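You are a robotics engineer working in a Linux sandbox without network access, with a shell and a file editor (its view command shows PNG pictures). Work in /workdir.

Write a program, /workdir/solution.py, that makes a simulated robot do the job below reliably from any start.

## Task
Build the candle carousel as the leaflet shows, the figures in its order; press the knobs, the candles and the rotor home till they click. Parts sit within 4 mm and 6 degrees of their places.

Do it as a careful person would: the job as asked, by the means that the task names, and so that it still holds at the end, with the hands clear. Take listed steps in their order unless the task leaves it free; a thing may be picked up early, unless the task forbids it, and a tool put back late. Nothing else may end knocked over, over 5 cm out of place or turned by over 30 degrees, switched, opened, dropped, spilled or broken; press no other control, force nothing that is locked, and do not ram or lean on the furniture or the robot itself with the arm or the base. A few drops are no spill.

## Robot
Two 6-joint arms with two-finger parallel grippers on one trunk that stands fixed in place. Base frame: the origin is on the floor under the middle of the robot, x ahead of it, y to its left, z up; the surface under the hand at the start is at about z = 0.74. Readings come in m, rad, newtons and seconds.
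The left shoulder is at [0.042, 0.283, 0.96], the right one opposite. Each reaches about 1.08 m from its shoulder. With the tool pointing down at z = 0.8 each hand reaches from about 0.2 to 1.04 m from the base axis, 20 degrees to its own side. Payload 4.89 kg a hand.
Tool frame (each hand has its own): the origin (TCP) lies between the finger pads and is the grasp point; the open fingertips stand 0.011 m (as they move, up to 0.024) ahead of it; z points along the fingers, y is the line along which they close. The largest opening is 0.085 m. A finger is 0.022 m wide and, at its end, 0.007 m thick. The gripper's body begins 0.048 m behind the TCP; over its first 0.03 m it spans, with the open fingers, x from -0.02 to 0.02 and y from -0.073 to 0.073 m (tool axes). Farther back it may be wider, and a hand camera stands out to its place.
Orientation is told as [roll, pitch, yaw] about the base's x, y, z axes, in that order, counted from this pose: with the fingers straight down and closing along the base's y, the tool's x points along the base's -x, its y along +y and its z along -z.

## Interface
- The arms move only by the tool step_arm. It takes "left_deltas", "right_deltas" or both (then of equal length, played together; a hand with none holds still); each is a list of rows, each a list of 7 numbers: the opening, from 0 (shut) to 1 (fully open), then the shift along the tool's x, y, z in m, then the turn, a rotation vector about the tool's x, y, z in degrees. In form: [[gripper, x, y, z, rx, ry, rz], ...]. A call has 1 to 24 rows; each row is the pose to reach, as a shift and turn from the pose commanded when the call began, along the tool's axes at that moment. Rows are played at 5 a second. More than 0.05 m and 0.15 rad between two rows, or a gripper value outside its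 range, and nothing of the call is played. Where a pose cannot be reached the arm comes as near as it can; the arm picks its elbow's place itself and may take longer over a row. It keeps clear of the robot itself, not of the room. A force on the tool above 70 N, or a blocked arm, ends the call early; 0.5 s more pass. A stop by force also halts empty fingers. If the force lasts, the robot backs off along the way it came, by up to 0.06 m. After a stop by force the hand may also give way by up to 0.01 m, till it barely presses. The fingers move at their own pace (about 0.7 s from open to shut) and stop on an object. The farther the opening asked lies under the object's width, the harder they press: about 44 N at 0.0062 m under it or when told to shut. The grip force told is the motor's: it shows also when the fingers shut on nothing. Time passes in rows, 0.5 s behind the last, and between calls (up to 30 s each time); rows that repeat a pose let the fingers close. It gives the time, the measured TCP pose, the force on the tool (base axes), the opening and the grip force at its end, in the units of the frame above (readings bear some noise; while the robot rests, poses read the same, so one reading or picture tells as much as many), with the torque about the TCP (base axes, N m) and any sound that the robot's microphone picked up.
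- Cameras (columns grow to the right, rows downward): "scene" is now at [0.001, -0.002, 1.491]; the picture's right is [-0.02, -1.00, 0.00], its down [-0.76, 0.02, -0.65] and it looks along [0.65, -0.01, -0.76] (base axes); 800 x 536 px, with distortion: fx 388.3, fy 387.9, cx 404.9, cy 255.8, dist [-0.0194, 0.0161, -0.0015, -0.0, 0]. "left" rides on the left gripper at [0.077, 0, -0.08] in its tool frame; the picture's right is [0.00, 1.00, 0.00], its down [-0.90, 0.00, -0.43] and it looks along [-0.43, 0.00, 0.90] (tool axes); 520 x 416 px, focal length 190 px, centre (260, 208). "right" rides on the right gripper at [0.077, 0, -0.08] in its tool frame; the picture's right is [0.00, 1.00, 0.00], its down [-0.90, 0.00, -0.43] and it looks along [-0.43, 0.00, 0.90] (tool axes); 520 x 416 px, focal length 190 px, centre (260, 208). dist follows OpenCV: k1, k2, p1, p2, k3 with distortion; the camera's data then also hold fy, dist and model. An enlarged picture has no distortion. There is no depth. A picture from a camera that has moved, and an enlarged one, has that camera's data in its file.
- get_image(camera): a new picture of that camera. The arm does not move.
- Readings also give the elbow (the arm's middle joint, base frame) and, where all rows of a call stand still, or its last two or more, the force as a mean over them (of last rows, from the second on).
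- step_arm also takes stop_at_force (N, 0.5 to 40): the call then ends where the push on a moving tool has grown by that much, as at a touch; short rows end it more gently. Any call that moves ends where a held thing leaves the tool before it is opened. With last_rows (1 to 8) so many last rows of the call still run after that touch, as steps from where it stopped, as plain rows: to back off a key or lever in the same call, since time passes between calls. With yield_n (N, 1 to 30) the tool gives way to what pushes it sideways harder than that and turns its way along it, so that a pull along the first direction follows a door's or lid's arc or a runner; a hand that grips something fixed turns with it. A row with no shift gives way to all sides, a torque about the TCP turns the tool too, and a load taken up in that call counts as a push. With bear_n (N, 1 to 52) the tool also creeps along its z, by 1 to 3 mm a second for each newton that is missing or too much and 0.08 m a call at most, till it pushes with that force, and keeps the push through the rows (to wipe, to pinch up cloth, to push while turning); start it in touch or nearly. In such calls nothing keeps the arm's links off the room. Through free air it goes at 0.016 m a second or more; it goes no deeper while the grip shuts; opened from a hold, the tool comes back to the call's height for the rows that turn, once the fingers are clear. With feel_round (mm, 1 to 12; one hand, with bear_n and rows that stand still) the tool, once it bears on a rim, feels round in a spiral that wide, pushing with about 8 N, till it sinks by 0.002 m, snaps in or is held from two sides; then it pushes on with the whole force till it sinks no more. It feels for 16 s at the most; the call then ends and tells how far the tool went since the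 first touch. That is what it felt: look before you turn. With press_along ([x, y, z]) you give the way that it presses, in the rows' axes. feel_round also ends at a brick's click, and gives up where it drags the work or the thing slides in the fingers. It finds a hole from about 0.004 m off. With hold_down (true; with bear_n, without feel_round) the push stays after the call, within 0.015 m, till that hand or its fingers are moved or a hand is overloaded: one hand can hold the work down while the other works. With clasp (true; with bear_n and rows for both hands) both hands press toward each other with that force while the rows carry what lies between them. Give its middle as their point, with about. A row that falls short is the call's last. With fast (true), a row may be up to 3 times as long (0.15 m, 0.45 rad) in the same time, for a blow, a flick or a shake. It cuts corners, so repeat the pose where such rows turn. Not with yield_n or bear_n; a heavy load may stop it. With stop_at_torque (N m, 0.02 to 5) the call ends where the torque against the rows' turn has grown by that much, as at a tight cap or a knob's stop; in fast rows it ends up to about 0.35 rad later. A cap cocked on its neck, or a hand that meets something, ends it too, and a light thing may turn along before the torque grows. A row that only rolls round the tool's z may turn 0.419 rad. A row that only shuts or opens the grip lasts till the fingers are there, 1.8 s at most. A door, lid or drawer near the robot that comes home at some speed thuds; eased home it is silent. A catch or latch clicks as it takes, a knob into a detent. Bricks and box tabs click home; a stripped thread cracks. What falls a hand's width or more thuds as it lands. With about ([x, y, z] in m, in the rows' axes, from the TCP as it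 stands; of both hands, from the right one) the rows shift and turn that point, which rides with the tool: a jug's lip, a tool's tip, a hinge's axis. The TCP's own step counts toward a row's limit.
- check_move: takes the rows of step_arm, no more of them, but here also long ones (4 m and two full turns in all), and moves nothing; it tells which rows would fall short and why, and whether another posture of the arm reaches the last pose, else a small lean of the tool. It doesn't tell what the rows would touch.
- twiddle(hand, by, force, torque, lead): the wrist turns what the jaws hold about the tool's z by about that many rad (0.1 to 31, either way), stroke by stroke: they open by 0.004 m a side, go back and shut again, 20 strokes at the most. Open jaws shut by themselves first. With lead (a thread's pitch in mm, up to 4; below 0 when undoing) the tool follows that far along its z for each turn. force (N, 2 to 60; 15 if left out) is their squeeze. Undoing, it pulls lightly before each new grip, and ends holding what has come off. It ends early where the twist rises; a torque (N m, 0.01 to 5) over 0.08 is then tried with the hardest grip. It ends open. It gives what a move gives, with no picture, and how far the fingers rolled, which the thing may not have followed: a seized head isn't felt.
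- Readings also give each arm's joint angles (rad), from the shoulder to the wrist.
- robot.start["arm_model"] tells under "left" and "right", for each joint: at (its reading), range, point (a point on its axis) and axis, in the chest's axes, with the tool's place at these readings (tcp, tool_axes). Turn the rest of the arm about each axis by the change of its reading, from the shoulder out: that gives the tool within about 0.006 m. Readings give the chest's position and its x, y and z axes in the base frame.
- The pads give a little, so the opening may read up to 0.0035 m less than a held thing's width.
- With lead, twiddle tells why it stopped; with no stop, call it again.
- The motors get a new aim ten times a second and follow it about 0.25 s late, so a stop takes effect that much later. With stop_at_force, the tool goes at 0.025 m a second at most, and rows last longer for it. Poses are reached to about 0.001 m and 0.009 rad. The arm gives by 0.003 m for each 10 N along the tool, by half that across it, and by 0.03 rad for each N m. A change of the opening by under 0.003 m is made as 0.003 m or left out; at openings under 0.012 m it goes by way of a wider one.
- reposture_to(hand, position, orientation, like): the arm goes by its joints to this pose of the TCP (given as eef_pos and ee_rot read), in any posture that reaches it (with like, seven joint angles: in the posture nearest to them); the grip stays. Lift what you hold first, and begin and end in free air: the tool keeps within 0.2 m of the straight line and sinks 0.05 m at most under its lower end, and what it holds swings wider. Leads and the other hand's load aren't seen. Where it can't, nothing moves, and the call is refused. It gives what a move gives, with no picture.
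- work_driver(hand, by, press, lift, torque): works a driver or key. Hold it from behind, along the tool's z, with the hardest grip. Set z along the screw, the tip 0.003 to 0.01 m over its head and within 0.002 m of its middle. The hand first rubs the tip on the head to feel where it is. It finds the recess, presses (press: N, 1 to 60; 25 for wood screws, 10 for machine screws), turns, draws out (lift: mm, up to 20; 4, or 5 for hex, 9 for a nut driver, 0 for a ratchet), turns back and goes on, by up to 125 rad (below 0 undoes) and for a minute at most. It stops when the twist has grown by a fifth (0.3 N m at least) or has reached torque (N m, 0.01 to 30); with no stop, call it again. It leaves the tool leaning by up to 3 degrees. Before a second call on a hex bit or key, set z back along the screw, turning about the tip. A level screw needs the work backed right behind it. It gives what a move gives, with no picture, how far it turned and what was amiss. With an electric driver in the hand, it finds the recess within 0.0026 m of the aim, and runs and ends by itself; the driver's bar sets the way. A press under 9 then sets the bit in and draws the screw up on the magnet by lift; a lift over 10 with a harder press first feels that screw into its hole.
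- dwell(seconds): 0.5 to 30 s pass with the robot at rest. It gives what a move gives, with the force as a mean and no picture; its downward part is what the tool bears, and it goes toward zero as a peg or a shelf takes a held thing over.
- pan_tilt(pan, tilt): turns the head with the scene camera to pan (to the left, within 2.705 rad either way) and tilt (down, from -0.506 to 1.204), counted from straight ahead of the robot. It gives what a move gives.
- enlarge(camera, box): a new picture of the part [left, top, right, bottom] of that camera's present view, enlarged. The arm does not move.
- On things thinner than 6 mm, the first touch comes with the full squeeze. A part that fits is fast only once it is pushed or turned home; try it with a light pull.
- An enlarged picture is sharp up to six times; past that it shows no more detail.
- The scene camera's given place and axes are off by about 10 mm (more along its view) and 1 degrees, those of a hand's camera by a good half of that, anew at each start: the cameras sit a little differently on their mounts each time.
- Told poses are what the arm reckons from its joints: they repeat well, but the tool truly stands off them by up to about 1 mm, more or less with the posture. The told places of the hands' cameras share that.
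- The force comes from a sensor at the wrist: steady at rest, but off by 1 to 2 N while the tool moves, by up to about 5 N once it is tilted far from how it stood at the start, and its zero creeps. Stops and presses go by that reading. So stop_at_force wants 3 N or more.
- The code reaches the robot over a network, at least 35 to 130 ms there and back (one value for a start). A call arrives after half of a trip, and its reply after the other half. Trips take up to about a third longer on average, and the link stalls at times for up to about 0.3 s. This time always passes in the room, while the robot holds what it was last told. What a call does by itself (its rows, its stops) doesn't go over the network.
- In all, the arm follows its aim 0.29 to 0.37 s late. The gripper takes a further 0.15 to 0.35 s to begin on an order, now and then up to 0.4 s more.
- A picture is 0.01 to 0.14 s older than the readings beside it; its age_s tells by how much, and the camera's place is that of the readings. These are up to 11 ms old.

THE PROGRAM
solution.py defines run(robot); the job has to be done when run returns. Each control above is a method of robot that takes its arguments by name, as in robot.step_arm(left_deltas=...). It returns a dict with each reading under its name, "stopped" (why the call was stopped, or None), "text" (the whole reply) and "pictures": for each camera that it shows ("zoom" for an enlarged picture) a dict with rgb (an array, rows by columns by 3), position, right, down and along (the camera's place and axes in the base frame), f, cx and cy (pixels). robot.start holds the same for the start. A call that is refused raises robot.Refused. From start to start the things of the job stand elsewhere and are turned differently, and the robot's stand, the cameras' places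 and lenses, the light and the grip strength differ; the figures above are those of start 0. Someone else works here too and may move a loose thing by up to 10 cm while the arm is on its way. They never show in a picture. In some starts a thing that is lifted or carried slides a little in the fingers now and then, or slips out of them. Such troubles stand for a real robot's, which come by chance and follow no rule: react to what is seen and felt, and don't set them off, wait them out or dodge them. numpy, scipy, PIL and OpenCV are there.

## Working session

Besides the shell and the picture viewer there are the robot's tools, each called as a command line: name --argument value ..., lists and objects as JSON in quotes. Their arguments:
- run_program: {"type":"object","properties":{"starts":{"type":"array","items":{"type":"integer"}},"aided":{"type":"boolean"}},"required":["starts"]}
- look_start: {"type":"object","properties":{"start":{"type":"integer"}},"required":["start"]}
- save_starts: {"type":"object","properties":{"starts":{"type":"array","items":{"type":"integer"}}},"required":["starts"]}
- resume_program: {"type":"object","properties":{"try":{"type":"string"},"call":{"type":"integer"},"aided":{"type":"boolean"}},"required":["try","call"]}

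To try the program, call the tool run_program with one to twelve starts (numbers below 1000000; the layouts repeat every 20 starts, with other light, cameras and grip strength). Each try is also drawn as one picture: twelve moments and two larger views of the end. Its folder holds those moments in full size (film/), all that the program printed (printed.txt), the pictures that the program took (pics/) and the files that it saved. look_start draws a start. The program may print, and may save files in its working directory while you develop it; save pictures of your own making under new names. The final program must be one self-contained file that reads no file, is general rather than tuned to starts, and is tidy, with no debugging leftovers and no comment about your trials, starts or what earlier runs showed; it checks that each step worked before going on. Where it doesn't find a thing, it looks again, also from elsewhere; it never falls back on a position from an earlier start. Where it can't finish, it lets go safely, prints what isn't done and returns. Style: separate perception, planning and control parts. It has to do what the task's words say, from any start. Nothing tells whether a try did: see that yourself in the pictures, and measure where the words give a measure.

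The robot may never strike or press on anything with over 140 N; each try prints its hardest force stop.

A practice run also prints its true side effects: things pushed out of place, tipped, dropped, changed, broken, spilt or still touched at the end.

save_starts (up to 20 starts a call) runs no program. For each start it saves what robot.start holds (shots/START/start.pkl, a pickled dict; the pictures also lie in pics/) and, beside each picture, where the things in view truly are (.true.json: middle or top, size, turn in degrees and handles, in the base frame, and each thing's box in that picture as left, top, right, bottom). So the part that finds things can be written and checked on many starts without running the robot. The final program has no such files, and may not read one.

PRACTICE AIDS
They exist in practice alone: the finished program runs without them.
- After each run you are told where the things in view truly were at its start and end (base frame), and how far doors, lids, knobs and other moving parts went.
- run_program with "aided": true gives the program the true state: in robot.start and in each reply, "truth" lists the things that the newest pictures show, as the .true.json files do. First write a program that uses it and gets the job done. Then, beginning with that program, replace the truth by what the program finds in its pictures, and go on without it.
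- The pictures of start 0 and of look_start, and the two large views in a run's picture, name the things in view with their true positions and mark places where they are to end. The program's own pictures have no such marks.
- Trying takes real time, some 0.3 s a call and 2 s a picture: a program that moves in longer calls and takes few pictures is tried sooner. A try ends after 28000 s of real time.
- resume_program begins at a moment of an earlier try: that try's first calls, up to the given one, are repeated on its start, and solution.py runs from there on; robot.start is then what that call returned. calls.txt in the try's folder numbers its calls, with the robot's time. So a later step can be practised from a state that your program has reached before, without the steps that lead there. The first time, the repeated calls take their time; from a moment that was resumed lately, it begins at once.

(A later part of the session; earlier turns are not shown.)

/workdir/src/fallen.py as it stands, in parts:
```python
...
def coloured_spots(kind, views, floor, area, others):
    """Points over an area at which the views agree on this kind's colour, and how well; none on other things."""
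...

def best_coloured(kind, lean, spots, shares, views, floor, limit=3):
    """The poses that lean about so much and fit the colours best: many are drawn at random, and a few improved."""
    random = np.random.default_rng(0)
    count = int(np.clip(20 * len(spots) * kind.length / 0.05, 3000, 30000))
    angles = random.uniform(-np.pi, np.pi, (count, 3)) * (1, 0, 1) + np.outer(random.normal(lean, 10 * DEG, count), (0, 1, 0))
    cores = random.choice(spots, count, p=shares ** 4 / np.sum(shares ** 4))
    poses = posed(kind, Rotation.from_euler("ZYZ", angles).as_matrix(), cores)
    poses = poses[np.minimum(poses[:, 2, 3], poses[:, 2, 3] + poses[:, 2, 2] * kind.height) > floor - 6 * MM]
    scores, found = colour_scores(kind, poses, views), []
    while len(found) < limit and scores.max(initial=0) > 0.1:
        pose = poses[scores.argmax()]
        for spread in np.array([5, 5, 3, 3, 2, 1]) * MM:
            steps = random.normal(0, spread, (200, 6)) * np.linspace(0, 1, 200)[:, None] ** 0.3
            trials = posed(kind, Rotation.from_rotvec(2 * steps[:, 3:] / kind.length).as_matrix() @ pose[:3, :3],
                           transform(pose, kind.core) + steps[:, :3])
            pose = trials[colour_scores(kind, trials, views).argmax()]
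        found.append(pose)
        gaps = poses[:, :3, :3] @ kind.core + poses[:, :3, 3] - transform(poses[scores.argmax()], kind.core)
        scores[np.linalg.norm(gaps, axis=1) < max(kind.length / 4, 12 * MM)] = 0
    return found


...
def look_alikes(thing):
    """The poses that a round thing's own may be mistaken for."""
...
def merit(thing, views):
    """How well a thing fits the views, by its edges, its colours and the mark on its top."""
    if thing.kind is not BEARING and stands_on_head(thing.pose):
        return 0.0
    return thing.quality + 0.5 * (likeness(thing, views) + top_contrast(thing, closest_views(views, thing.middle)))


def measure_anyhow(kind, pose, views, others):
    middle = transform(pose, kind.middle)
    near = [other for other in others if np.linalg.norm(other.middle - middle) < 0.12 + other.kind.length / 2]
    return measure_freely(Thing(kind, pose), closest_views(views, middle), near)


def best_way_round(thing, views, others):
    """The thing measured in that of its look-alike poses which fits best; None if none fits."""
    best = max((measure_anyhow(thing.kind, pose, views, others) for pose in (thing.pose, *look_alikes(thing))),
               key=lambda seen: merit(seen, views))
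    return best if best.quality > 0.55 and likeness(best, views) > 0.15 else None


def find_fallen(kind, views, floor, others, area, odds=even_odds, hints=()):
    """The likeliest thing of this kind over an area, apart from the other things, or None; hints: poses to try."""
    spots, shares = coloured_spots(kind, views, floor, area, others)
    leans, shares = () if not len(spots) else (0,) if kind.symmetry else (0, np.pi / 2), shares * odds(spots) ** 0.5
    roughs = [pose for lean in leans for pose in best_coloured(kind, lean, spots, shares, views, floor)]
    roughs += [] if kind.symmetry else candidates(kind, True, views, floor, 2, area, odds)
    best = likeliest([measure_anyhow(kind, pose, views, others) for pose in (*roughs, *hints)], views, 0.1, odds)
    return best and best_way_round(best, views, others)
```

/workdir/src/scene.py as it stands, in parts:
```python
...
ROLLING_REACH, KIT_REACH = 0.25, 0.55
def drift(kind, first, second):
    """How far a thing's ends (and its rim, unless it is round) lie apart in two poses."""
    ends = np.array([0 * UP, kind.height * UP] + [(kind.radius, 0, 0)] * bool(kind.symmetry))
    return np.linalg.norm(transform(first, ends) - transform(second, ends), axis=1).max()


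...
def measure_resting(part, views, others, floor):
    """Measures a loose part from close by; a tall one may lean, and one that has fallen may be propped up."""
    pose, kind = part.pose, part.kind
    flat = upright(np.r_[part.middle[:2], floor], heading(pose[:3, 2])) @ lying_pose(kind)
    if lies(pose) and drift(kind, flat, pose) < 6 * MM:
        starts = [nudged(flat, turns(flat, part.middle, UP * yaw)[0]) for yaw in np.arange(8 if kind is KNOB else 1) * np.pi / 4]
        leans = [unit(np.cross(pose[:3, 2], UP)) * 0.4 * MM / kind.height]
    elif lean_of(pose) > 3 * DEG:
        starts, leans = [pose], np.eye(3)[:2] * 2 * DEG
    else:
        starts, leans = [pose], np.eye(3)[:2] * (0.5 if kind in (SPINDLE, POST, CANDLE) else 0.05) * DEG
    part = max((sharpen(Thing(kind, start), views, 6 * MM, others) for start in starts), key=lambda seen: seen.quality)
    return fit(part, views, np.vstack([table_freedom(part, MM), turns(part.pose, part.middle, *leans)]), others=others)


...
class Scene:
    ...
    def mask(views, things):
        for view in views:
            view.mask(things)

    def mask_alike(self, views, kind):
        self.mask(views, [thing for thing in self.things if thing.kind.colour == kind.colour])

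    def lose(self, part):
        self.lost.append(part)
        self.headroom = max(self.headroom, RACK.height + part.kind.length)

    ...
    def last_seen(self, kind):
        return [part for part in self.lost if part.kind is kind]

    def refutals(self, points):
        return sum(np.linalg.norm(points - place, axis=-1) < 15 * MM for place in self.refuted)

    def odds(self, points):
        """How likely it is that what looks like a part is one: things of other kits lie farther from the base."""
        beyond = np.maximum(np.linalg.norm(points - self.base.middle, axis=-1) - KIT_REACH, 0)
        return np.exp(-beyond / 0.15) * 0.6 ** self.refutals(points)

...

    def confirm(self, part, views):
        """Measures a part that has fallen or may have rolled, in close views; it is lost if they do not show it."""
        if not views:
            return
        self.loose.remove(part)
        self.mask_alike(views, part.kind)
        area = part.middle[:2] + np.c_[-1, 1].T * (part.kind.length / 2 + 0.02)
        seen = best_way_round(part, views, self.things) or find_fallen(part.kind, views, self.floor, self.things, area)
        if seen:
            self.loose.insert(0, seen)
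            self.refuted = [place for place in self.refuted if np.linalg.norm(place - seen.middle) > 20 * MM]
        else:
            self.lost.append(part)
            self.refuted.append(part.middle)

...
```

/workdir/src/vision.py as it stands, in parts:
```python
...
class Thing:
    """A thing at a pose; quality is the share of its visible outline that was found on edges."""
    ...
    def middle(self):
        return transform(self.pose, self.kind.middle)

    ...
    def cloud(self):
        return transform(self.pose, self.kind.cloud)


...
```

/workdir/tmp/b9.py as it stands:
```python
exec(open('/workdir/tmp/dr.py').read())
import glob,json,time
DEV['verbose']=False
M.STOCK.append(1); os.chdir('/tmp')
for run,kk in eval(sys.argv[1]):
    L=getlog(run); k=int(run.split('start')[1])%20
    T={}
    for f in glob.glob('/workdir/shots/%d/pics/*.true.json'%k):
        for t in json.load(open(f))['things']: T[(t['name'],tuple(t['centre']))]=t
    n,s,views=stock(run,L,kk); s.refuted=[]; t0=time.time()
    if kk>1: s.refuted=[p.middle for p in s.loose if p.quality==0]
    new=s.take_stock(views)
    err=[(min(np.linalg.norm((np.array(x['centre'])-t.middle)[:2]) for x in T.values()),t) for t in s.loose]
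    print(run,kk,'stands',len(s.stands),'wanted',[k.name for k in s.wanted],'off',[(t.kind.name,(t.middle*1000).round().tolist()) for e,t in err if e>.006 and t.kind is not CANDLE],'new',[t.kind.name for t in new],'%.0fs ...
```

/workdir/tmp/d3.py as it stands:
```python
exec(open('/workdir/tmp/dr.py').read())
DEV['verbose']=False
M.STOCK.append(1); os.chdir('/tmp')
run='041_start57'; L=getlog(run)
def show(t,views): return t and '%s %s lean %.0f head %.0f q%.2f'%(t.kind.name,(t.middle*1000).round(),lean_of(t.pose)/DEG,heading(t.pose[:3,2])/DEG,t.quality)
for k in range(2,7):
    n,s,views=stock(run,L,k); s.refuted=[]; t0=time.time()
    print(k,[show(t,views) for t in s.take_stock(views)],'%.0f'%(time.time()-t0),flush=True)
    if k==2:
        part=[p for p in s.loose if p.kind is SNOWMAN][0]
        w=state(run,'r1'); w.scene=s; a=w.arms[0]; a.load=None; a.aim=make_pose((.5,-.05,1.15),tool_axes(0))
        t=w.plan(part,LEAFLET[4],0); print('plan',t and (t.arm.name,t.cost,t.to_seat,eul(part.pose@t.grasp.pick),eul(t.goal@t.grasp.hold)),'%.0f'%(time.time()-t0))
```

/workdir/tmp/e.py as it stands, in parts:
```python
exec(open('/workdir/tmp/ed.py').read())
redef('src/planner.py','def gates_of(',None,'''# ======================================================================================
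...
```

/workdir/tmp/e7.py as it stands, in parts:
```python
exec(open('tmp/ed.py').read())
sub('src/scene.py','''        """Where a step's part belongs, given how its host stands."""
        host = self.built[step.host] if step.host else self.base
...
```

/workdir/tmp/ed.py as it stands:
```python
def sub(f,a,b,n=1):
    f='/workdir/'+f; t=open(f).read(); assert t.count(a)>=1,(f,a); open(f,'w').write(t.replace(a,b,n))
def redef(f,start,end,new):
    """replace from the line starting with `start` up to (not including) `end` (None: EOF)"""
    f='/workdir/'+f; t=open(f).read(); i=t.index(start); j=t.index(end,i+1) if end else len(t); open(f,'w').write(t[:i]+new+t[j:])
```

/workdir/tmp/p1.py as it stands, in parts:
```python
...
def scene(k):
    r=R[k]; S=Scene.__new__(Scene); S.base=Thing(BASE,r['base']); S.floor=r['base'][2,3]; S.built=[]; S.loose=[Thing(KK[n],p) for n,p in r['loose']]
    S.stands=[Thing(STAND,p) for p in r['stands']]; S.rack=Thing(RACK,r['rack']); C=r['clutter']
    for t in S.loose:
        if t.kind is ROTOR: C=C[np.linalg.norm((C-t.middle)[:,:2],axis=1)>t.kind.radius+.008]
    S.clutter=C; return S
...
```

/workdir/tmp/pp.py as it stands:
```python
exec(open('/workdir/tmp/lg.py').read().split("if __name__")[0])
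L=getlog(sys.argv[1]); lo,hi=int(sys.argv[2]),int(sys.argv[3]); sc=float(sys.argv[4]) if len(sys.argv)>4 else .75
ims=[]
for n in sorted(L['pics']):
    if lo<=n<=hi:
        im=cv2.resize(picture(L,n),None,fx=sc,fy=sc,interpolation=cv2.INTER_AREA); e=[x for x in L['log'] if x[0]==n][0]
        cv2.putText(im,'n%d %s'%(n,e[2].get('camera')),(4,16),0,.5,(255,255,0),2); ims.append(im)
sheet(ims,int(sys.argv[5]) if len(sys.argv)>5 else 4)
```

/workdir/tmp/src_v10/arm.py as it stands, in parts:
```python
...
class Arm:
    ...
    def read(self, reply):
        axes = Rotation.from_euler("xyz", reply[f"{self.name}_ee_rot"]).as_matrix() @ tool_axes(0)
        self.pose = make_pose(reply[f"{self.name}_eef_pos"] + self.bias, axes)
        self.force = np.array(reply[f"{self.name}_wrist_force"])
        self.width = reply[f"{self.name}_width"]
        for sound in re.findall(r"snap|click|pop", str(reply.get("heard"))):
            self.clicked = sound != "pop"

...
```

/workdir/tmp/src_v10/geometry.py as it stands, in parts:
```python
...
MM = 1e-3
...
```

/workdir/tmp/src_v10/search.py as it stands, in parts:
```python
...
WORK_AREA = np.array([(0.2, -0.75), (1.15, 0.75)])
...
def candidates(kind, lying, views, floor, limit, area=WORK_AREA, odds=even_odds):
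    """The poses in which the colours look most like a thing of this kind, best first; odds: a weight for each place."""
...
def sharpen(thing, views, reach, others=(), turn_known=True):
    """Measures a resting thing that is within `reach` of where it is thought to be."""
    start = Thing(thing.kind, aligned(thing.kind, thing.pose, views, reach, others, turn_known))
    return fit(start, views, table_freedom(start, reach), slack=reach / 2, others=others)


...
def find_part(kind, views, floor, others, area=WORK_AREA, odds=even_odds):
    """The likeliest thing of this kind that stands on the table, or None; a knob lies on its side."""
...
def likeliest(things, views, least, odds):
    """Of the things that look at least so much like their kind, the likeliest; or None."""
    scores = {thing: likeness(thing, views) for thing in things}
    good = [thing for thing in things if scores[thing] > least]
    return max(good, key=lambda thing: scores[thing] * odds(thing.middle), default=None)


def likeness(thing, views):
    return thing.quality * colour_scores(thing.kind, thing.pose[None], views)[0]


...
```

```bash
cd /workdir; pkill -f a6.py; cat > tmp/e1.py <<'E'
exec(open('/workdir/tmp/ed.py').read())
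redef('src/fallen.py','def find_fallen(',None,'''def find_fallen(kind, views, floor, others, area, odds=even_odds, hints=()):
    """The likeliest thing of this kind over an area, apart from the other things, or None; hints: poses to try."""
    spots, shares = coloured_spots(kind, views, floor, area, others)
    shares, limit = shares * odds(spots) ** 0.5, 2 + round(np.prod(area[1] - area[0]) / 0.25)
    roughs = list(hints)
    for lean in ((0,) if kind.symmetry else (0, np.pi / 2)) * bool(len(spots)):
        roughs += best_coloured(kind, lean, spots, shares, views, floor, limit)
    if kind.length < 0.07:
        roughs += candidates(kind, True, views, floor, limit, area, odds)
    found = [measure_anyhow(kind, pose, views, others) for pose in roughs]
    best = likeliest([thing for thing in found if is_above(floor, thing)], views, 0.1, odds)
    return best and best_way_round(best, views, floor, others)
''')
redef('src/fallen.py','def best_way_round(','def find_fallen(','''def is_above(floor, thing):
    return thing.cloud[:, 2].min() > floor - 8 * MM


def best_way_round(thing, views, floor, others):
    """The thing measured in that of its look-alike poses which fits best; None if none fits."""
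    best = max((measure_anyhow(thing.kind, pose, views, others) for pose in (thing.pose, *look_alikes(thing))),
               key=lambda seen: merit(seen, views))
    return best if best.quality > 0.55 and likeness(best, views) > 0.15 and is_above(floor, best) else None


''')
sub('src/fallen.py','floor, limit=3):','floor, limit):')
sub('src/scene.py','''        seen = best_way_round(part, views, self.things) or find_fallen(part.kind, views, self.floor, self.things, area)
''','''        seen = (best_way_round(part, views, self.floor, self.things)
                or find_fallen(part.kind, views, self.floor, self.things, area))
''')
E
python tmp/e1.py; ./mk "DEV['keys']=('Trouble','Error','NOT','END','TOP','WANTED','Not done'); DEV['maxrec']=14"; R=$(ls -d runs/02[34]_* | xargs -n1 basename | paste -sd,); python tmp/a6.py $R > tmp/a6_after.txt 2>&1 & 
cd /workdir; sed -i 's/range(2,7)/range(3,9)/' tmp/d3.py; python tmp/d3.py; wait; grep "WRONG\| of \|ERR\|Error" tmp/a6_after.txt
```

```text
3024 lines
3 ['snowman [ 716. -338.  752.] lean 103 head -115 q0.86'] 34
4 ['snowman [ 716. -338.  751.] lean 102 head -115 q0.82'] 45
5 ['snowman [662. 491. 749.] lean 96 head -7 q0.64'] 55
6 ['snowman [ 716. -338.  752.] lean 101 head -116 q0.85'] 62
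7 [] 64
8 ['snowman [661. 490. 746.] lean 99 head -3 q0.57'] 63
start15 2 candle q0.79 l0.52 err [-12.9 -45.1   1.3] tilt 0/0 z38 9s WRONG
start18 2 candle q0.82 l0.53 err [ -8.1 -44.8   0.2] tilt 1/0 z38 6s WRONG
start18 4 spindle NONE WRONG [([0.761, -0.159, 0.833], 2)]
start18 11 crossbar NONE WRONG [([0.601, 0.076, 0.777], 0)]
start3 2 candle q0.74 l0.47 err [ -2.7 -46.   -1.3] tilt 0/0 z38 9s WRONG
start6 2 candle q0.67 l0.39 err [  8.6 -43.    0.9] tilt 0/0 z38 12s WRONG
start6 4 spindle q0.66 l0.34 err [5.8 2.2 3.3] tilt 91/92 z6 7s WRONG
start6 5 gnome NONE WRONG [([0.929, -0.341, 0.791], 0), ([0.974, -0.307, 0.749], 100)]
start6 7 post q0.61 l0.36 err [5.6 0.8 1.8] tilt 92/90 z8 8s WRONG
start6 8 snowman q0.57 l0.29 err [5.5 3.  1.3] tilt 0/0 z43 12s WRONG
start6 10 candle q0.71 l0.49 err [ 5.4  3.1 -0.5] tilt 90/90 z7 11s WRONG
11 of 43
```

```bash
cd /workdir; for k in 54 58; do echo == $k; grep -B12 "^Trouble" runs/041_start$k/full.txt | cut -c1-200 | tail -n 44; done; grep " ! " runs/041_start5[48]/full.txt | cut -c1-200
```

```text
== 54
[123]   play 7 6 False F [0.3 0.8 1.2] w5.6 err [-0.1 -0.  -0. ] part [-0.2 -0.4 23.5]
[133]   fit#19 sharpen base q0.97 [-0.   0.  -0.1 -0.   0.  -0. ]
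[133]   fit#20 measure_seated spindle q0.90 [ 0.9 -0.5  0.  -0.1 -0.1 -0. ]
[133]   home spindle [  0.2   0.8   0.5  -2.3   3.7 -75. ]
[133]  built spindle [0.2 0.8 0. ] lean 4.1
[133] STEP 2 turntable 
[133]  plan turntable right pick 133/35/0 place -9/39/-1 cost 1.2 
[138]   fit#21 measure_resting turntable q0.77 [ 0. -0.  0. -0. -0. -0.]
[141]   fit#22 take turntable q0.86 [ 0.  -0.2 -0.2  0.  -0.  -0.1]
[141]   fit#23 take turntable q0.78 [-0.1  0.  -0.2  0.  -0.  -0. ]
[143]   fit#24 measure_gripped turntable q0.52 [-0.2 -0.   0.   0.  -0.  -0.3]
[145]   ! stopped in row 4 (right hand): the held thing left the tool; the commanded pose is now the measured one
Trouble: the turntable slipped out of the fingers.
--
[371]   fit#147 measure_tipped turntable q0.73 [ 0.  -0.2 -0.1  0.1  1.8 -0.1]
[371]   fit#148 measure_tipped peg q0.00 [ 0.  0.  0.  0. -0. -0.]
[371]   peg tipped -0.7 fig out/on/up [-0.1 -0.1 -7.9] lean 3.2 z 45.5
[373]   sink False F [1.7 0.3 4. ] part [-14.6 -32.2  51.5]
[374]   fit#149 measure_tipped turntable q0.72 [ 0.1 -0.5 -0.  -2.2  2.3 -0.2]
[374]   fit#150 measure_tipped peg q0.00 [ 0.  0.  0.  0. -0. -0.]
[374]   peg tipped -2.6 fig out/on/up [ 0.1  0.2 -7.2] lean 5.2 z 45.4
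[376]   fit#151 measure_tipped turntable q0.66 [ 0.1  0.2 -0.1 -0.   1.1 -0.1]
[376]   fit#152 measure_tipped peg q0.00 [ 0.  0.  0.  0. -0. -0.]
[376]   peg tipped -1.9 fig out/on/up [-0.7  0.5 -8.5] lean 4.4 z 45.2
[380]   fit#153 measure_tipped turntable q0.17 [ 0.7  0.4 -0.1 -4.3  0.1 -0. ]
[380]   fit#154 measure_tipped peg q0.00 [ 0.  0.  0.  0. -0. -0.]
Trouble: the turntable is not where it was.
--
[652]   fit#271 measure_resting knob q0.86 [ 0.   0.  -0.1  0.1  0.1  0. ]
[655]   fit#272 take knob q0.97 [-0.2 -0.4  0.   0.   0.  -0.2]
[655]   fit#273 take knob q0.84 [ 0.  -0.1  0.3 -0.  -0.   0.4]
[657]   fit#274 measure_gripped knob q0.95 [-0.2 -0.3  0.  -0.1 -0.   0. ]
[664]   fit#275 sharpen base q0.82 [ 0.6  0.5 -0.2 -0.   0.  -0. ]
[664]   fit#276 measure_seated post q0.86 [ 0.4  0.4  0.1 -0.1  0.1  0. ]
[666]   fit#277 refined knob q0.97 [ 0.1 -0.1 -0.  -0.  -0.1 -0. ]
[666]   fit#278 refined knob q0.96 [ 0.3 -0.5 -0.1 -0.1 -0.1 -0. ]
[671]   sink True F [ 0.4  1.8 -0.7] part [-74.7  -1.  162.9]
[672]   play 2 6 True F [ 0.5  1.6 -0.5] w17.1 err [ 0.2 -0.2  0.1] part [-74.7  -0.8 157.1]
[673]   play 7 6 False F [0.3 1.4 0.7] w17.1 err [ 0.3  0.  -0. ] part [-74.6  -1.  155.1]
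[678]   ! heard: snap
Trouble: there is no room to look.
== 58
[113]   fit#17 refined spindle q0.98 [ 0.1 -0.  -0.  -0.  -0.  -0. ]
[113]   fit#18 refined spindle q0.98 [ 0.1 -0.  -0.2  0.1 -0.  -0. ]
[120]   sink True F [ 0.1  0.2 -0.9] part [ 0.4  0.5 33. ]
[121]   play 3 6 True F [ 0.3  0.  -1.3] w6.0 err [ 0.2  0.3 -0.1] part [-0.3 -0.6 25.8]
[122]   play 7 6 False F [0.  0.4 0.7] w6.0 err [ 0.4 -0.   0. ] part [-0.6 -0.8 23.3]
[132]   fit#19 sharpen base q0.97 [-0.2 -0.  -0.   0.  -0.   0. ]
[132]   fit#20 measure_seated spindle q0.92 [ 1.  -0.3 -0.3 -0.2 -0.9 -0. ]
[132]   home spindle [ -0.    0.1   0.3  -4.7   0.2 -14.8]
[132]  built spindle [-0.   0.1  0. ] lean 4.7
[132] STEP 2 turntable 
[132]  plan turntable left pick -80/42/0 place -68/45/4 cost 1.0 
[136]   fit#21 measure_resting turntable q0.40 [ 0.2 -1.2 -0.7 -0.   0.  -0.1]
Trouble: the turntable is not where it was.
--
[786]   fit#271 refined candle q0.96 [-0.1 -0.  -0.2 -0.  -0.3  0. ]
[793]   sink True F [1.5 0.5 1.4] part [ 52.3 -62.8  27.9]
[794]   play 3 6 True F [1.3 0.4 1.1] w13.6 err [ 0.2 -0.3  0.6] part [ 52.3 -62.9  21.5]
[795]   play 7 6 False F [1.5 0.6 1.9] w13.6 err [ 0.7 -0.1 -0. ] part [ 52.5 -63.4  20. ]
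[801]   ! heard: snap
[810]   fit#272 sharpen base q0.81 [-0.1 -0.1 -0.   0.   0.  -0.7]
[810]   fit#273 measure_seated candle q0.91 [-0.  -0.   0.5 -0.1 -0.3 -0. ]
[810]   home candle [-0.1 -0.6  0.5 -0.2  0.2 15.3]
[810]  built candle [-0.1 -0.6  0. ] lean 0.3
[810] STEP 15 rotor 
[810]  plan rotor right pick 77/15/0 place 90/15/1 cost 0.4 
[814]   fit#274 measure_resting rotor q0.09 [ 0.2  0.   0.1 -0.  -0.   0.1]
Trouble: the rotor is not where it was.
runs/041_start54/full.txt:[145]   ! stopped in row 4 (right hand): the held thing left the tool; the commanded pose is now the measured one
runs/041_start54/full.txt:[621]   ! heard: snap
runs/041_start54/full.txt:[678]   ! heard: snap
runs/041_start54/full.txt:[727]   ! heard: snap
runs/041_start54/full.txt:[772]   ! heard: snap
runs/041_start54/full.txt:[813]   ! heard: snap
runs/041_start54/full.txt:[853]   ! heard: snap
runs/041_start54/full.txt:[947]   ! heard: snap
runs/041_start58/full.txt:[573]   ! heard: snap
runs/041_start58/full.txt:[638]   ! heard: snap
runs/041_start58/full.txt:[679]   ! heard: snap
runs/041_start58/full.txt:[719]   ! heard: snap
runs/041_start58/full.txt:[759]   ! heard: snap
runs/041_start58/full.txt:[801]   ! heard: snap
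runs/041_start58/full.txt:[904]   ! heard: snap
```

```bash
cd /workdir; grep -A14 "^Trouble: the turntable is not" runs/041_start54/full.txt | cut -c1-170; grep "plan \|built \|CONFIRM" runs/041_start54/full.txt | sed -n 3,16p | cut -c1-170;  echo; grep "CONFIRM\|measure_resting turntable\|measure_resting rotor" runs/041_start58/full.txt | cut -c1-200; python tmp/pp.py 041_start58 133 137 .75 4
```

```text
Trouble: the turntable is not where it was.
[393]   fit#155 sharpen base q0.87 [ 0.2  0.6 -0.   0.  -0.  -0. ]
[393]   fit#156 measure_seated spindle q0.28 [-0.5  0.2 -0.  -7.9  6.7 -0.8]
[393]   fit#157 measure_seated spindle q0.82 [-0.1 -0.1  0.  -0.8 -0.  -0.1]
[393]   fit#158 measure_seated turntable q0.78 [-0.   1.9 -0.9 -2.3 -6.1 -1.2]
[393]   fit#159 measure_seated turntable q0.75 [ 0.1  0.2  0.  -0.1 -0.1 -0.2]
[393]   fit#160 measure_seated snowman q0.80 [ 0.1  1.   1.1 -0.7 -0.5  0.2]
[393]   home snowman [ 0.2  0.3  1.4 -0.7 -0.4 -0. ]
[397]   fit#161 sharpen base q0.95 [ 0.7 -0.4 -0.2  0.  -0.   0.2]
[397]   fit#162 measure_seated spindle q0.80 [ 0.  -0.   0.  -0.1 -0.3  0.2]
[417]   fit#163 sharpen base q0.89 [ 0.4  0.6  0.3 -0.   0.  -0.2]
[417]   fit#164 measure_seated spindle q0.91 [ 1.5  0.5  0.  -0.1 -1.2  0.1]
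[417]   fit#165 measure_seated turntable q0.79 [ 0.5 -0.7  0.  -3.5 -1.8  0.9]
[417]   fit#166 measure_seated gnome q0.81 [-0.4  0.8 -0.3  0.   0.3 -0. ]
[417]   home gnome [ 0.2  1.1 -0.2  0.1  0.3 -0. ]
[96]  plan spindle right pick -92/-0/0 place -95/-0/0 cost 0.2 
[133]  built spindle [0.2 0.8 0. ] lean 4.1
[133]  plan turntable right pick 133/35/0 place -9/39/-1 cost 1.2 
[208]   CONFIRM turntable 4 [578. 200. 753.] lean 0 q0.86 -> [([578.0, 200.0, 753.0], 0, 0.82)]
[208]  plan turntable left pick -11/35/0 place -39/39/1 cost 1.0 
[248]  built turntable [ 0.  -0.1  0. ] lean 2.4
[248]  plan gnome right pick -75/35/0 place -20/36/2 cost 1.3 
[323]  built gnome [ 0.5  0.2 -0. ] lean 7.1
[323]  plan snowman right pick -135/35/0 place -126/31/6 cost 1.2 
[417]  plan fir right pick 120/35/0 place 100/30/-2 cost 1.1 
[473]  built fir [ 0.2  0.4 -0. ] lean 4.4
[473]  plan post right pick 118/-0/0 place 115/0/-0 cost 0.3 
[507]  built post [-0.3 -0.4  0. ] lean 0.7
[507]  plan post right pick 28/-0/0 place 25/0/0 cost 0.3 

[136]   fit#21 measure_resting turntable q0.40 [ 0.2 -1.2 -0.7 -0.   0.  -0.1]
[201]   CONFIRM turntable 4 [503. 284. 752.] lean 0 q0.87 -> [([503.0, 284.0, 753.0], 0, 0.76)]
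[205]   fit#35 measure_resting turntable q0.86 [-0.  0.  0. -0. -0. -0.]
[814]   fit#274 measure_resting rotor q0.09 [ 0.2  0.   0.1 -0.  -0.   0.1]
[872]   CONFIRM rotor 4 [680. 375. 760.] lean 0 q0.90 -> [([680.0, 375.0, 761.0], 0, 0.92)]
[876]   fit#297 measure_resting rotor q0.94 [ 0. -0. -0.  0. -0.  0.]
```

View /workdir/tmp/a.png

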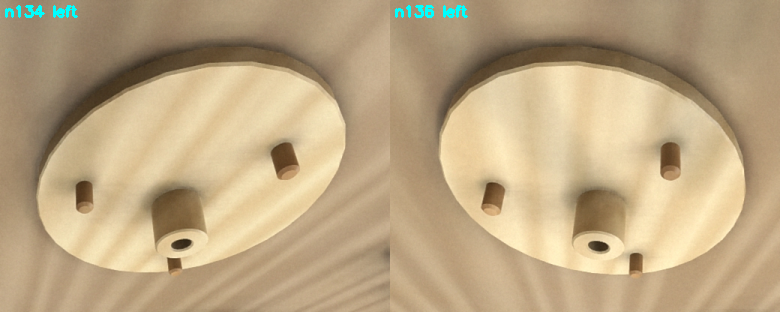

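```bash
cd /workdir; cat > tmp/e1.py <<'E'
exec(open('/workdir/tmp/ed.py').read())
sub('src/scene.py','''    part = max((sharpen(Thing(kind, start), views, 6 * MM, others) for start in starts), key=lambda seen: seen.quality)
''','''    sightings = [sharpen(Thing(kind, start), views, 6 * MM, others, turn_known=False) for start in starts]
    part = max(sightings, key=lambda seen: seen.quality)
''')
redef('src/scene.py','    def odds(self, points):','    def confirm(','''    def odds(self, kind, points):
        """How likely it is that what looks like a part is one: less so far from the base, or from where it was lost."""
        beyond = np.maximum(np.linalg.norm(points - self.base.middle, axis=-1) - KIT_REACH, 0)
        rolled = [np.linalg.norm((points - part.middle)[..., :2], axis=-1) for part in self.last_seen(kind)]
        return np.exp(-beyond / 0.15 - np.min(rolled or 0, axis=0) / 0.7) * 0.6 ** self.refutals(points)

    def search(self, kind, views):
        """Looks for a part all over the table, or, if one of its kind was just lost, for a fallen one around there."""
        lost, area, odds = self.last_seen(kind), WORK_AREA, functools.partial(self.odds, kind)
        if lost:
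            places = np.array([part.middle[:2] for part in lost])
            area = np.clip([places.min(axis=0) - self.reach, places.max(axis=0) + self.reach], *WORK_AREA)
        self.mask(views, self.things)
        anywhere = self.reach > ROLLING_REACH
        resting = find_part(kind, views, self.floor, self.stands, WORK_AREA if anywhere else area, odds)
        if resting and not lost:
            return resting
        self.mask_alike(views, kind)
        hints = [part.pose for part in lost if all(drift(kind, part.pose, thing.pose) > 10 * MM for thing in self.things)]
        found = filter(None, (resting, find_fallen(kind, views, self.floor, self.things, area, odds, hints)))
        return max(found, key=lambda part: merit(part, views) * odds(part.middle), default=None)

''')
sub('src/scene.py','''            self.lost.append(part)
            self.refuted.append(part.middle)''','''            self.lost += [] if self.last_seen(part.kind) else [part]
            self.refuted.append(part.middle)''')
E
python tmp/e1.py; ./mk "DEV['keys']=('Trouble','Error','NOT','END','TOP','WANTED','Not done'); DEV['maxrec']=14"; python -c "
import numpy as np; print(np.min([] or 0,axis=0))"; sed -i 's/range(3,9)/(5,7,8)/' tmp/d3.py; (python tmp/b9.py "[('041_start%d'%k,1) for k in range(54,62)]" > tmp/b9.txt 2>&1 &) ; python tmp/d3.py; cat tmp/b9.txt
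```

```text
3026 lines
0
5 ['snowman [ 716. -337.  752.] lean 103 head -115 q0.82'] 54
7 ['snowman [ 716. -337.  752.] lean 102 head -115 q0.84'] 63
8 ['snowman [ 716. -338.  752.] lean 103 head -115 q0.86'] 61
041_start54 1 stands 3 wanted [] off [] new [] 25s
041_start55 1 stands 2 wanted [] off [] new [] 24s
041_start56 1 stands 2 wanted [] off [] new [] 23s
041_start57 1 stands 2 wanted [] off [] new [] 24s
041_start58 1 stands 2 wanted [] off [] new [] 27s
041_start59 1 stands 2 wanted [] off [] new [] 23s
041_start60 1 stands 2 wanted [] off [] new [] 24s
```

```bash
cd /workdir; ./mk "DEV['keys']=('Error','END','TOP','WANTED','Not done'); DEV['maxrec']=20; DEV['slip']=0.3; DEV['slip_kinds']=['gnome','snowman','fir','post','candle','knob','crossbar','rotor','bearing','spindle']; DEV['slip_rows']=(4,25)"
```

```text
3026 lines
```

run_program --starts '[57,44,62,63,64,65,66,68,69,70]'

```text
start 57: the program ran to its end; ended at 2169 s after 1154 calls; force stops 0; side effects: none; picture: runs/042_start57/film.png
truly, at the start (base frame, m): carousel base middle [0.699, -0.046, 0.756], turned -90.0 degrees; spindle bearing middle [0.563, -0.163, 0.749], turned 145.0 degrees; carousel spindle middle [0.873, -0.284, 0.832], turned 94.0 degrees; carousel turntable middle [0.565, 0.178, 0.752], turned 73.0 degrees; wooden fir middle [0.736, -0.343, 0.766], turned -65.0 degrees; wooden snowman middle [0.721, -0.271, 0.763], turned 76.0 degrees; wooden gnome middle [0.945, -0.331, 0.766], turned 16.0 degrees; carousel post middle [0.868, -0.215, 0.819], turned 94.0 degrees; carousel post middle [0.878, -0.353, 0.819], turned 94.0 degrees; carousel crossbar middle [0.862, -0.028, 0.745], turned -70.0 degrees; post knob middle [0.532, 0.002,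 0.749], turned -52.0 degrees; post knob middle [0.623, -0.243, 0.749], turned 165.0 degrees; carousel rotor middle [0.728, 0.261, 0.761], turned -92.0 degrees; carousel candle middle [0.816, -0.219, 0.778], turned 94.0 degrees; carousel candle middle [0.82, -0.265, 0.778], turned 94.0 degrees; carousel candle middle [0.823, -0.311, 0.778], turned 94.0 degrees
truly, at the end (base frame, m): carousel base middle [0.714, 0.026, 0.756], turned -90.0 degrees; spindle bearing middle [0.714, 0.026, 0.767], turned 149.0 degrees; carousel spindle middle [0.715, 0.025, 0.85], turned 90.0 degrees; carousel turntable middle [0.715, 0.025, 0.796], turned 40.0 degrees; wooden fir middle [0.738, -0.002, 0.817], turned 53.0 degrees; wooden snowman middle [0.727, 0.059, 0.815], turned 0.0 degrees; wooden gnome middle [0.679, 0.019, 0.817], turned 105.0 degrees; carousel post middle [0.714, -0.047, 0.832], turned 90.0 degrees; carousel post middle [0.713, 0.1, 0.832], turned 90.0 degrees; carousel crossbar middle [0.714, 0.026, 0.888], turned -90.0 degrees; post knob middle [0.667, -0.497, 0.752], turned 53.0 degrees; post knob middle [0.713, 0.1, 0.906], turned -165.0 degrees; carousel rotor middle [0.728, 0.261, 0.761], turned -92.0 degrees; carousel candle middle [0.817, -0.219, 0.778], turned 94.0 degrees; carousel candle middle [0.82, -0.265, 0.778], turned 94.0 degrees; carousel candle middle [0.823, -0.311, 0.778], turned 94.0 degrees
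[624]  recovered; loose: WANTED ['knob']
Not done: knob, candle, candle, candle, candle, rotor.
END t=2169 open ['knob', 'candle', 'candle', 'candle', 'candle', 'rotor']

real 3294 s, cpu 317, calls 1154, pics 528

start 44: the simulator could not run this start; take another

start 62: the simulator could not run this start; take another

start 63: the program ran to its end; ended at 3191 s after 1753 calls; force stops 0; side effects: none; picture: runs/042_start63/film.png
truly, at the start (base frame, m): carousel base middle [0.663, 0.089, 0.756], turned -82.0 degrees; spindle bearing middle [0.712, -0.075, 0.749], turned -16.0 degrees; carousel spindle middle [0.805, -0.198, 0.832], turned 86.0 degrees; carousel turntable middle [0.53, 0.305, 0.752], turned 31.0 degrees; wooden fir middle [0.59, -0.071, 0.766], turned -151.0 degrees; wooden snowman middle [0.471, -0.254, 0.763], turned 102.0 degrees; wooden gnome middle [0.514, -0.155, 0.766], turned 13.0 degrees; carousel post middle [0.81, -0.129, 0.819], turned 86.0 degrees; carousel post middle [0.801, -0.267, 0.819], turned 86.0 degrees; carousel crossbar middle [0.818, 0.077, 0.745], turned 82.0 degrees; post knob middle [0.485, 0.117, 0.749], turned 124.0 degrees; post knob middle [0.516, -0.02, 0.749], turned -144.0 degrees; carousel rotor middle [0.713, 0.322, 0.761], turned 0.0 degrees; carousel candle middle [0.758, -0.126, 0.778], turned 86.0 degrees; carousel candle middle [0.755, -0.172, 0.778], turned 86.0 degrees; carousel candle middle [0.752, -0.217, 0.778], turned 86.0 degrees
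truly, at the end (base frame, m): carousel base middle [0.663, 0.089, 0.756], turned -82.0 degrees; spindle bearing middle [0.662, 0.089, 0.767], turned -26.0 degrees; carousel spindle middle [0.662, 0.089, 0.85], turned 86.0 degrees; carousel turntable middle [0.662, 0.089, 0.796], turned -83.0 degrees; wooden fir middle [0.684, 0.06, 0.817], turned -127.0 degrees; wooden snowman middle [0.676, 0.122, 0.814], turned 143.0 degrees; wooden gnome middle [0.626, 0.084, 0.817], turned 22.0 degrees; carousel post middle [0.674, 0.016, 0.832], turned 128.0 degrees; carousel post middle [0.652, 0.161, 0.832], turned 10.0 degrees; carousel crossbar middle [0.663, 0.088, 0.888], turned 99.0 degrees; post knob middle [0.674, 0.016, 0.906], turned 167.0 degrees; post knob middle [0.652, 0.16, 0.906], turned 79.0 degrees; carousel rotor middle [0.675, 0.185, 0.813], turned -12.0 degrees; carousel candle middle [0.718, 0.15, 0.791], turned 68.0 degrees; carousel candle middle [0.733, 0.045, 0.791], turned 23.0 degrees; carousel candle middle [0.608, 0.028, 0.791], turned 100.0 degrees
[163]  recovered; loose: WANTED ['spindle']
[1011]   TOP PRESS knob True
[1360]  recovered; loose: WANTED ['rotor']
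[1409]  recovered; loose: WANTED ['rotor']
[1458]  recovered; loose: WANTED ['rotor']
[1507]  recovered; loose: WANTED ['rotor']
[1556]  recovered; loose: WANTED ['rotor']
[1605]  recovered; loose: WANTED ['rotor']
[1654]  recovered; loose: WANTED ['rotor']
[1703]  recovered; loose: WANTED ['rotor']
[1752]  recovered; loose: WANTED ['rotor']
Not done: rotor.
END t=3191 open ['rotor']

real 4781 s, cpu 457, calls 1753, pics 789

start 64: the simulator could not run this start; take another

start 65: the simulator could not run this start; take another

start 66: the program ran to its end; ended at 1896 s after 755 calls; force stops 0; side effects: none; picture: runs/042_start66/film.png
truly, at the start (base frame, m): carousel base middle [0.495, -0.097, 0.756], turned 1.0 degrees; spindle bearing middle [0.674, -0.152, 0.749], turned -130.0 degrees; carousel spindle middle [0.774, -0.296, 0.832], turned 96.0 degrees; carousel turntable middle [0.52, 0.138, 0.752], turned -52.0 degrees; wooden fir middle [0.635, -0.204, 0.766], turned 148.0 degrees; wooden snowman middle [0.854, -0.379, 0.763], turned 61.0 degrees; wooden gnome middle [0.931, -0.341, 0.766], turned -23.0 degrees; carousel post middle [0.766, -0.227, 0.819], turned 96.0 degrees; carousel post middle [0.782, -0.364, 0.819], turned 96.0 degrees; carousel crossbar middle [0.715, -0.054, 0.745], turned 6.0 degrees; post knob middle [0.626, -0.303, 0.749], turned 21.0 degrees; post knob middle [0.717, -0.165, 0.749], turned 109.0 degrees; carousel rotor middle [0.759, 0.093, 0.761], turned 90.0 degrees; carousel candle middle [0.715, -0.233, 0.778], turned 96.0 degrees; carousel candle middle [0.72, -0.278, 0.778], turned 96.0 degrees; carousel candle middle [0.725, -0.324, 0.778], turned 96.0 degrees
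truly, at the end (base frame, m): carousel base middle [0.495, -0.097, 0.756], turned 1.0 degrees; spindle bearing middle [0.674, -0.152, 0.749], turned -130.0 degrees; carousel spindle middle [0.774, -0.296, 0.832], turned 96.0 degrees; carousel turntable middle [0.52, 0.138, 0.752], turned -52.0 degrees; wooden fir middle [0.635, -0.204, 0.766], turned 148.0 degrees; wooden snowman middle [0.854, -0.379, 0.763], turned 61.0 degrees; wooden gnome middle [0.931, -0.341, 0.766], turned -23.0 degrees; carousel post middle [0.766, -0.227, 0.819], turned 96.0 degrees; carousel post middle [0.782, -0.364, 0.819], turned 96.0 degrees; carousel crossbar middle [0.715, -0.054, 0.745], turned 6.0 degrees; post knob middle [0.626, -0.303, 0.749], turned 21.0 degrees; post knob middle [0.717, -0.165, 0.749], turned 109.0 degrees; carousel rotor middle [0.759, 0.093, 0.761], turned 90.0 degrees; carousel candle middle [0.715, -0.233, 0.778], turned 96.0 degrees; carousel candle middle [0.72, -0.278, 0.778], turned 96.0 degrees; carousel candle middle [0.725, -0.324, 0.778], turned 96.0 degrees
  return _methods._mean(a, axis=axis, dtype=dtype,
  ret = ret.dtype.type(ret / rcount)
Not done: bearing, spindle, turntable, gnome, snowman, fir, post, post, crossbar, knob, knob, candle, candle, candle, candle, rotor.
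END t=1896 open ['bearing', 'spindle', 'turntable', 'gnome', 'snowman', 'fir', 'post', 'post', 'crossbar', 'knob', 'knob', 'candle', 'candle', 'candle', 'candle', 'rotor']

real 2633 s, cpu 345, calls 755, pics 356

start 68: the program ran to its end; ended at 2783 s after 1443 calls; force stops 0; side effects: none; picture: runs/042_start68/film.png
truly, at the start (base frame, m): carousel base middle [0.585, -0.07, 0.756], turned 90.0 degrees; spindle bearing middle [0.683, 0.102, 0.749], turned 135.0 degrees; carousel spindle middle [0.465, 0.17, 0.832], turned -88.0 degrees; carousel turntable middle [0.848, -0.163, 0.752], turned -61.0 degrees; wooden fir middle [0.589, 0.249, 0.766], turned 102.0 degrees; wooden snowman middle [0.711, 0.178, 0.763], turned -55.0 degrees; wooden gnome middle [0.355, 0.226, 0.766], turned 54.0 degrees; carousel post middle [0.468, 0.101, 0.819], turned -88.0 degrees; carousel post middle [0.462, 0.239, 0.819], turned -88.0 degrees; carousel crossbar middle [0.436, -0.029, 0.745], turned 101.0 degrees; post knob middle [0.74, -0.14, 0.749], turned -142.0 degrees; post knob middle [0.796, -0.02, 0.749], turned -124.0 degrees; carousel rotor middle [0.601, -0.298, 0.761], turned 179.0 degrees; carousel candle middle [0.52, 0.103, 0.778], turned -88.0 degrees; carousel candle middle [0.518, 0.149, 0.778], turned -88.0 degrees; carousel candle middle [0.516, 0.195, 0.778], turned -88.0 degrees
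truly, at the end (base frame, m): carousel base middle [0.585, -0.07, 0.756], turned 90.0 degrees; spindle bearing middle [0.585, -0.07, 0.767], turned 146.0 degrees; carousel spindle middle [0.579, -0.068, 0.85], turned -28.0 degrees; carousel turntable middle [0.582, -0.07, 0.797], turned 34.0 degrees; wooden fir middle [0.599, -0.099, 0.82], turned 81.0 degrees; wooden snowman middle [0.596, -0.037, 0.814], turned -6.0 degrees; wooden gnome middle [0.544, -0.071, 0.814], turned -46.0 degrees; carousel post middle [0.585, -0.144, 0.832], turned -89.0 degrees; carousel post middle [0.585, 0.004, 0.832], turned -90.0 degrees; carousel crossbar middle [0.535, 0.001, 0.785], turned 109.0 degrees; post knob middle [0.74, -0.14, 0.749], turned -142.0 degrees; post knob middle [0.796, -0.02, 0.749], turned -124.0 degrees; carousel rotor middle [0.607, -0.299, 0.761], turned -152.0 degrees; carousel candle middle [0.52, 0.103, 0.778], turned -88.0 degrees; carousel candle middle [0.518, 0.149, 0.778], turned -88.0 degrees; carousel candle middle [0.516, 0.195, 0.778], turned -88.0 degrees
[1080]  recovered; loose: WANTED ['crossbar']
[1132]  recovered; loose: WANTED ['crossbar']
[1184]  recovered; loose: WANTED ['crossbar']
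[1236]  recovered; loose: WANTED ['crossbar']
[1288]  recovered; loose: WANTED ['crossbar']
[1340]  recovered; loose: WANTED ['crossbar']
[1392]  recovered; loose: WANTED ['crossbar']
[1442]  recovered; loose: WANTED ['crossbar']
Not done: crossbar, knob, knob, candle, candle, candle, candle, rotor.
END t=2783 open ['crossbar', 'knob', 'knob', 'candle', 'candle', 'candle', 'candle', 'rotor']

real 4193 s, cpu 408, calls 1443, pics 655

start 69: the program ran to its end; ended at 2266 s after 1293 calls; force stops 0; side effects: none; picture: runs/042_start69/film.png
truly, at the start (base frame, m): carousel base middle [0.669, 0.036, 0.756], turned -94.0 degrees; spindle bearing middle [0.663, -0.143, 0.749], turned -178.0 degrees; carousel spindle middle [0.79, -0.235, 0.832], turned 89.0 degrees; carousel turntable middle [0.61, 0.234, 0.752], turned -113.0 degrees; wooden fir middle [0.861, -0.381, 0.766], turned 135.0 degrees; wooden snowman middle [0.614, -0.143, 0.763], turned -136.0 degrees; wooden gnome middle [0.604, -0.258, 0.766], turned -84.0 degrees; carousel post middle [0.791, -0.166, 0.819], turned 89.0 degrees; carousel post middle [0.788, -0.304, 0.819], turned 89.0 degrees; carousel crossbar middle [0.83, -0.036, 0.745], turned -85.0 degrees; post knob middle [0.582, -0.193, 0.749], turned -41.0 degrees; post knob middle [0.521, 0.034, 0.749], turned 154.0 degrees; carousel rotor middle [0.78, 0.235, 0.761], turned 90.0 degrees; carousel candle middle [0.739, -0.164, 0.778], turned 89.0 degrees; carousel candle middle [0.738, -0.21, 0.778], turned 89.0 degrees; carousel candle middle [0.737, -0.256, 0.778], turned 89.0 degrees
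truly, at the end (base frame, m): carousel base middle [0.669, 0.036, 0.756], turned -94.0 degrees; spindle bearing middle [0.669, 0.036, 0.767], turned -177.0 degrees; carousel spindle middle [0.668, 0.037, 0.85], turned 86.0 degrees; carousel turntable middle [0.668, 0.037, 0.796], turned -86.0 degrees; wooden fir middle [0.688, 0.007, 0.817], turned 135.0 degrees; wooden snowman middle [0.684, 0.07, 0.814], turned 176.0 degrees; wooden gnome middle [0.631, 0.034, 0.816], turned -88.0 degrees; carousel post middle [0.664, -0.037, 0.832], turned 86.0 degrees; carousel post middle [0.675, 0.11, 0.832], turned 86.0 degrees; carousel crossbar middle [0.669, 0.036, 0.888], turned 86.0 degrees; post knob middle [0.674, 0.11, 0.906], turned 179.0 degrees; post knob middle [0.61, 0.057, 0.77], turned -72.0 degrees; carousel rotor middle [0.78, 0.235, 0.761], turned 90.0 degrees; carousel candle middle [0.739, -0.164, 0.778], turned 89.0 degrees; carousel candle middle [0.738, -0.21, 0.778], turned 89.0 degrees; carousel candle middle [0.737, -0.256, 0.778], turned 89.0 degrees
Not done: knob, candle, candle, candle, candle, rotor.
END t=2266 open ['knob', 'candle', 'candle', 'candle', 'candle', 'rotor']

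real 3527 s, cpu 268, calls 1293, pics 603

start 70: the program ran to its end; ended at 2727 s after 1534 calls; force stops 0; side effects: none; picture: runs/042_start70/film.png
truly, at the start (base frame, m): carousel base middle [0.657, 0.017, 0.756], turned -91.0 degrees; spindle bearing middle [0.524, -0.324, 0.749], turned 171.0 degrees; carousel spindle middle [0.811, -0.252, 0.832], turned 101.0 degrees; carousel turntable middle [0.51, 0.261, 0.752], turned 169.0 degrees; wooden fir middle [0.465, -0.133, 0.766], turned 11.0 degrees; wooden snowman middle [0.507, -0.189, 0.763], turned 123.0 degrees; wooden gnome middle [0.626, -0.234, 0.766], turned 129.0 degrees; carousel post middle [0.798, -0.184, 0.819], turned 101.0 degrees; carousel post middle [0.824, -0.32, 0.819], turned 101.0 degrees; carousel crossbar middle [0.809, 0.04, 0.745], turned 100.0 degrees; post knob middle [0.931, -0.29, 0.749], turned -5.0 degrees; post knob middle [0.515, -0.043, 0.749], turned -106.0 degrees; carousel rotor middle [0.767, 0.28, 0.761], turned -92.0 degrees; carousel candle middle [0.747, -0.194, 0.778], turned 101.0 degrees; carousel candle middle [0.756, -0.239, 0.778], turned 101.0 degrees; carousel candle middle [0.764, -0.284, 0.778], turned 101.0 degrees
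truly, at the end (base frame, m): carousel base middle [0.657, 0.017, 0.756], turned -91.0 degrees; carousel spindle middle [0.657, 0.019, 0.85], turned 162.0 degrees; carousel turntable middle [0.657, 0.018, 0.796], turned 146.0 degrees; wooden fir middle [0.672, -0.014, 0.817], turned 163.0 degrees; wooden snowman middle [0.677, 0.049, 0.814], turned 135.0 degrees; wooden gnome middle [0.621, 0.021, 0.817], turned 161.0 degrees; carousel post middle [0.656, -0.057, 0.832], turned 101.0 degrees; carousel post middle [0.658, 0.091, 0.832], turned 163.0 degrees; carousel crossbar middle [0.658, 0.018, 0.888], turned 89.0 degrees; post knob middle [0.656, -0.057, 0.906], turned -69.0 degrees; post knob middle [0.658, 0.091, 0.906], turned -74.0 degrees; carousel rotor middle [0.656, 0.02, 0.947], turned -91.0 degrees; carousel candle middle [0.721, 0.069, 0.791], turned 134.0 degrees; carousel candle middle [0.719, -0.037, 0.791], turned 104.0 degrees; carousel candle middle [0.594, -0.035, 0.791], turned 21.0 degrees; carousel candle middle [0.595, 0.07, 0.791], turned 165.0 degrees
[1227]   TOP PRESS knob True
END t=2727 open []

real 4377 s, cpu 326, calls 1534, pics 619
```

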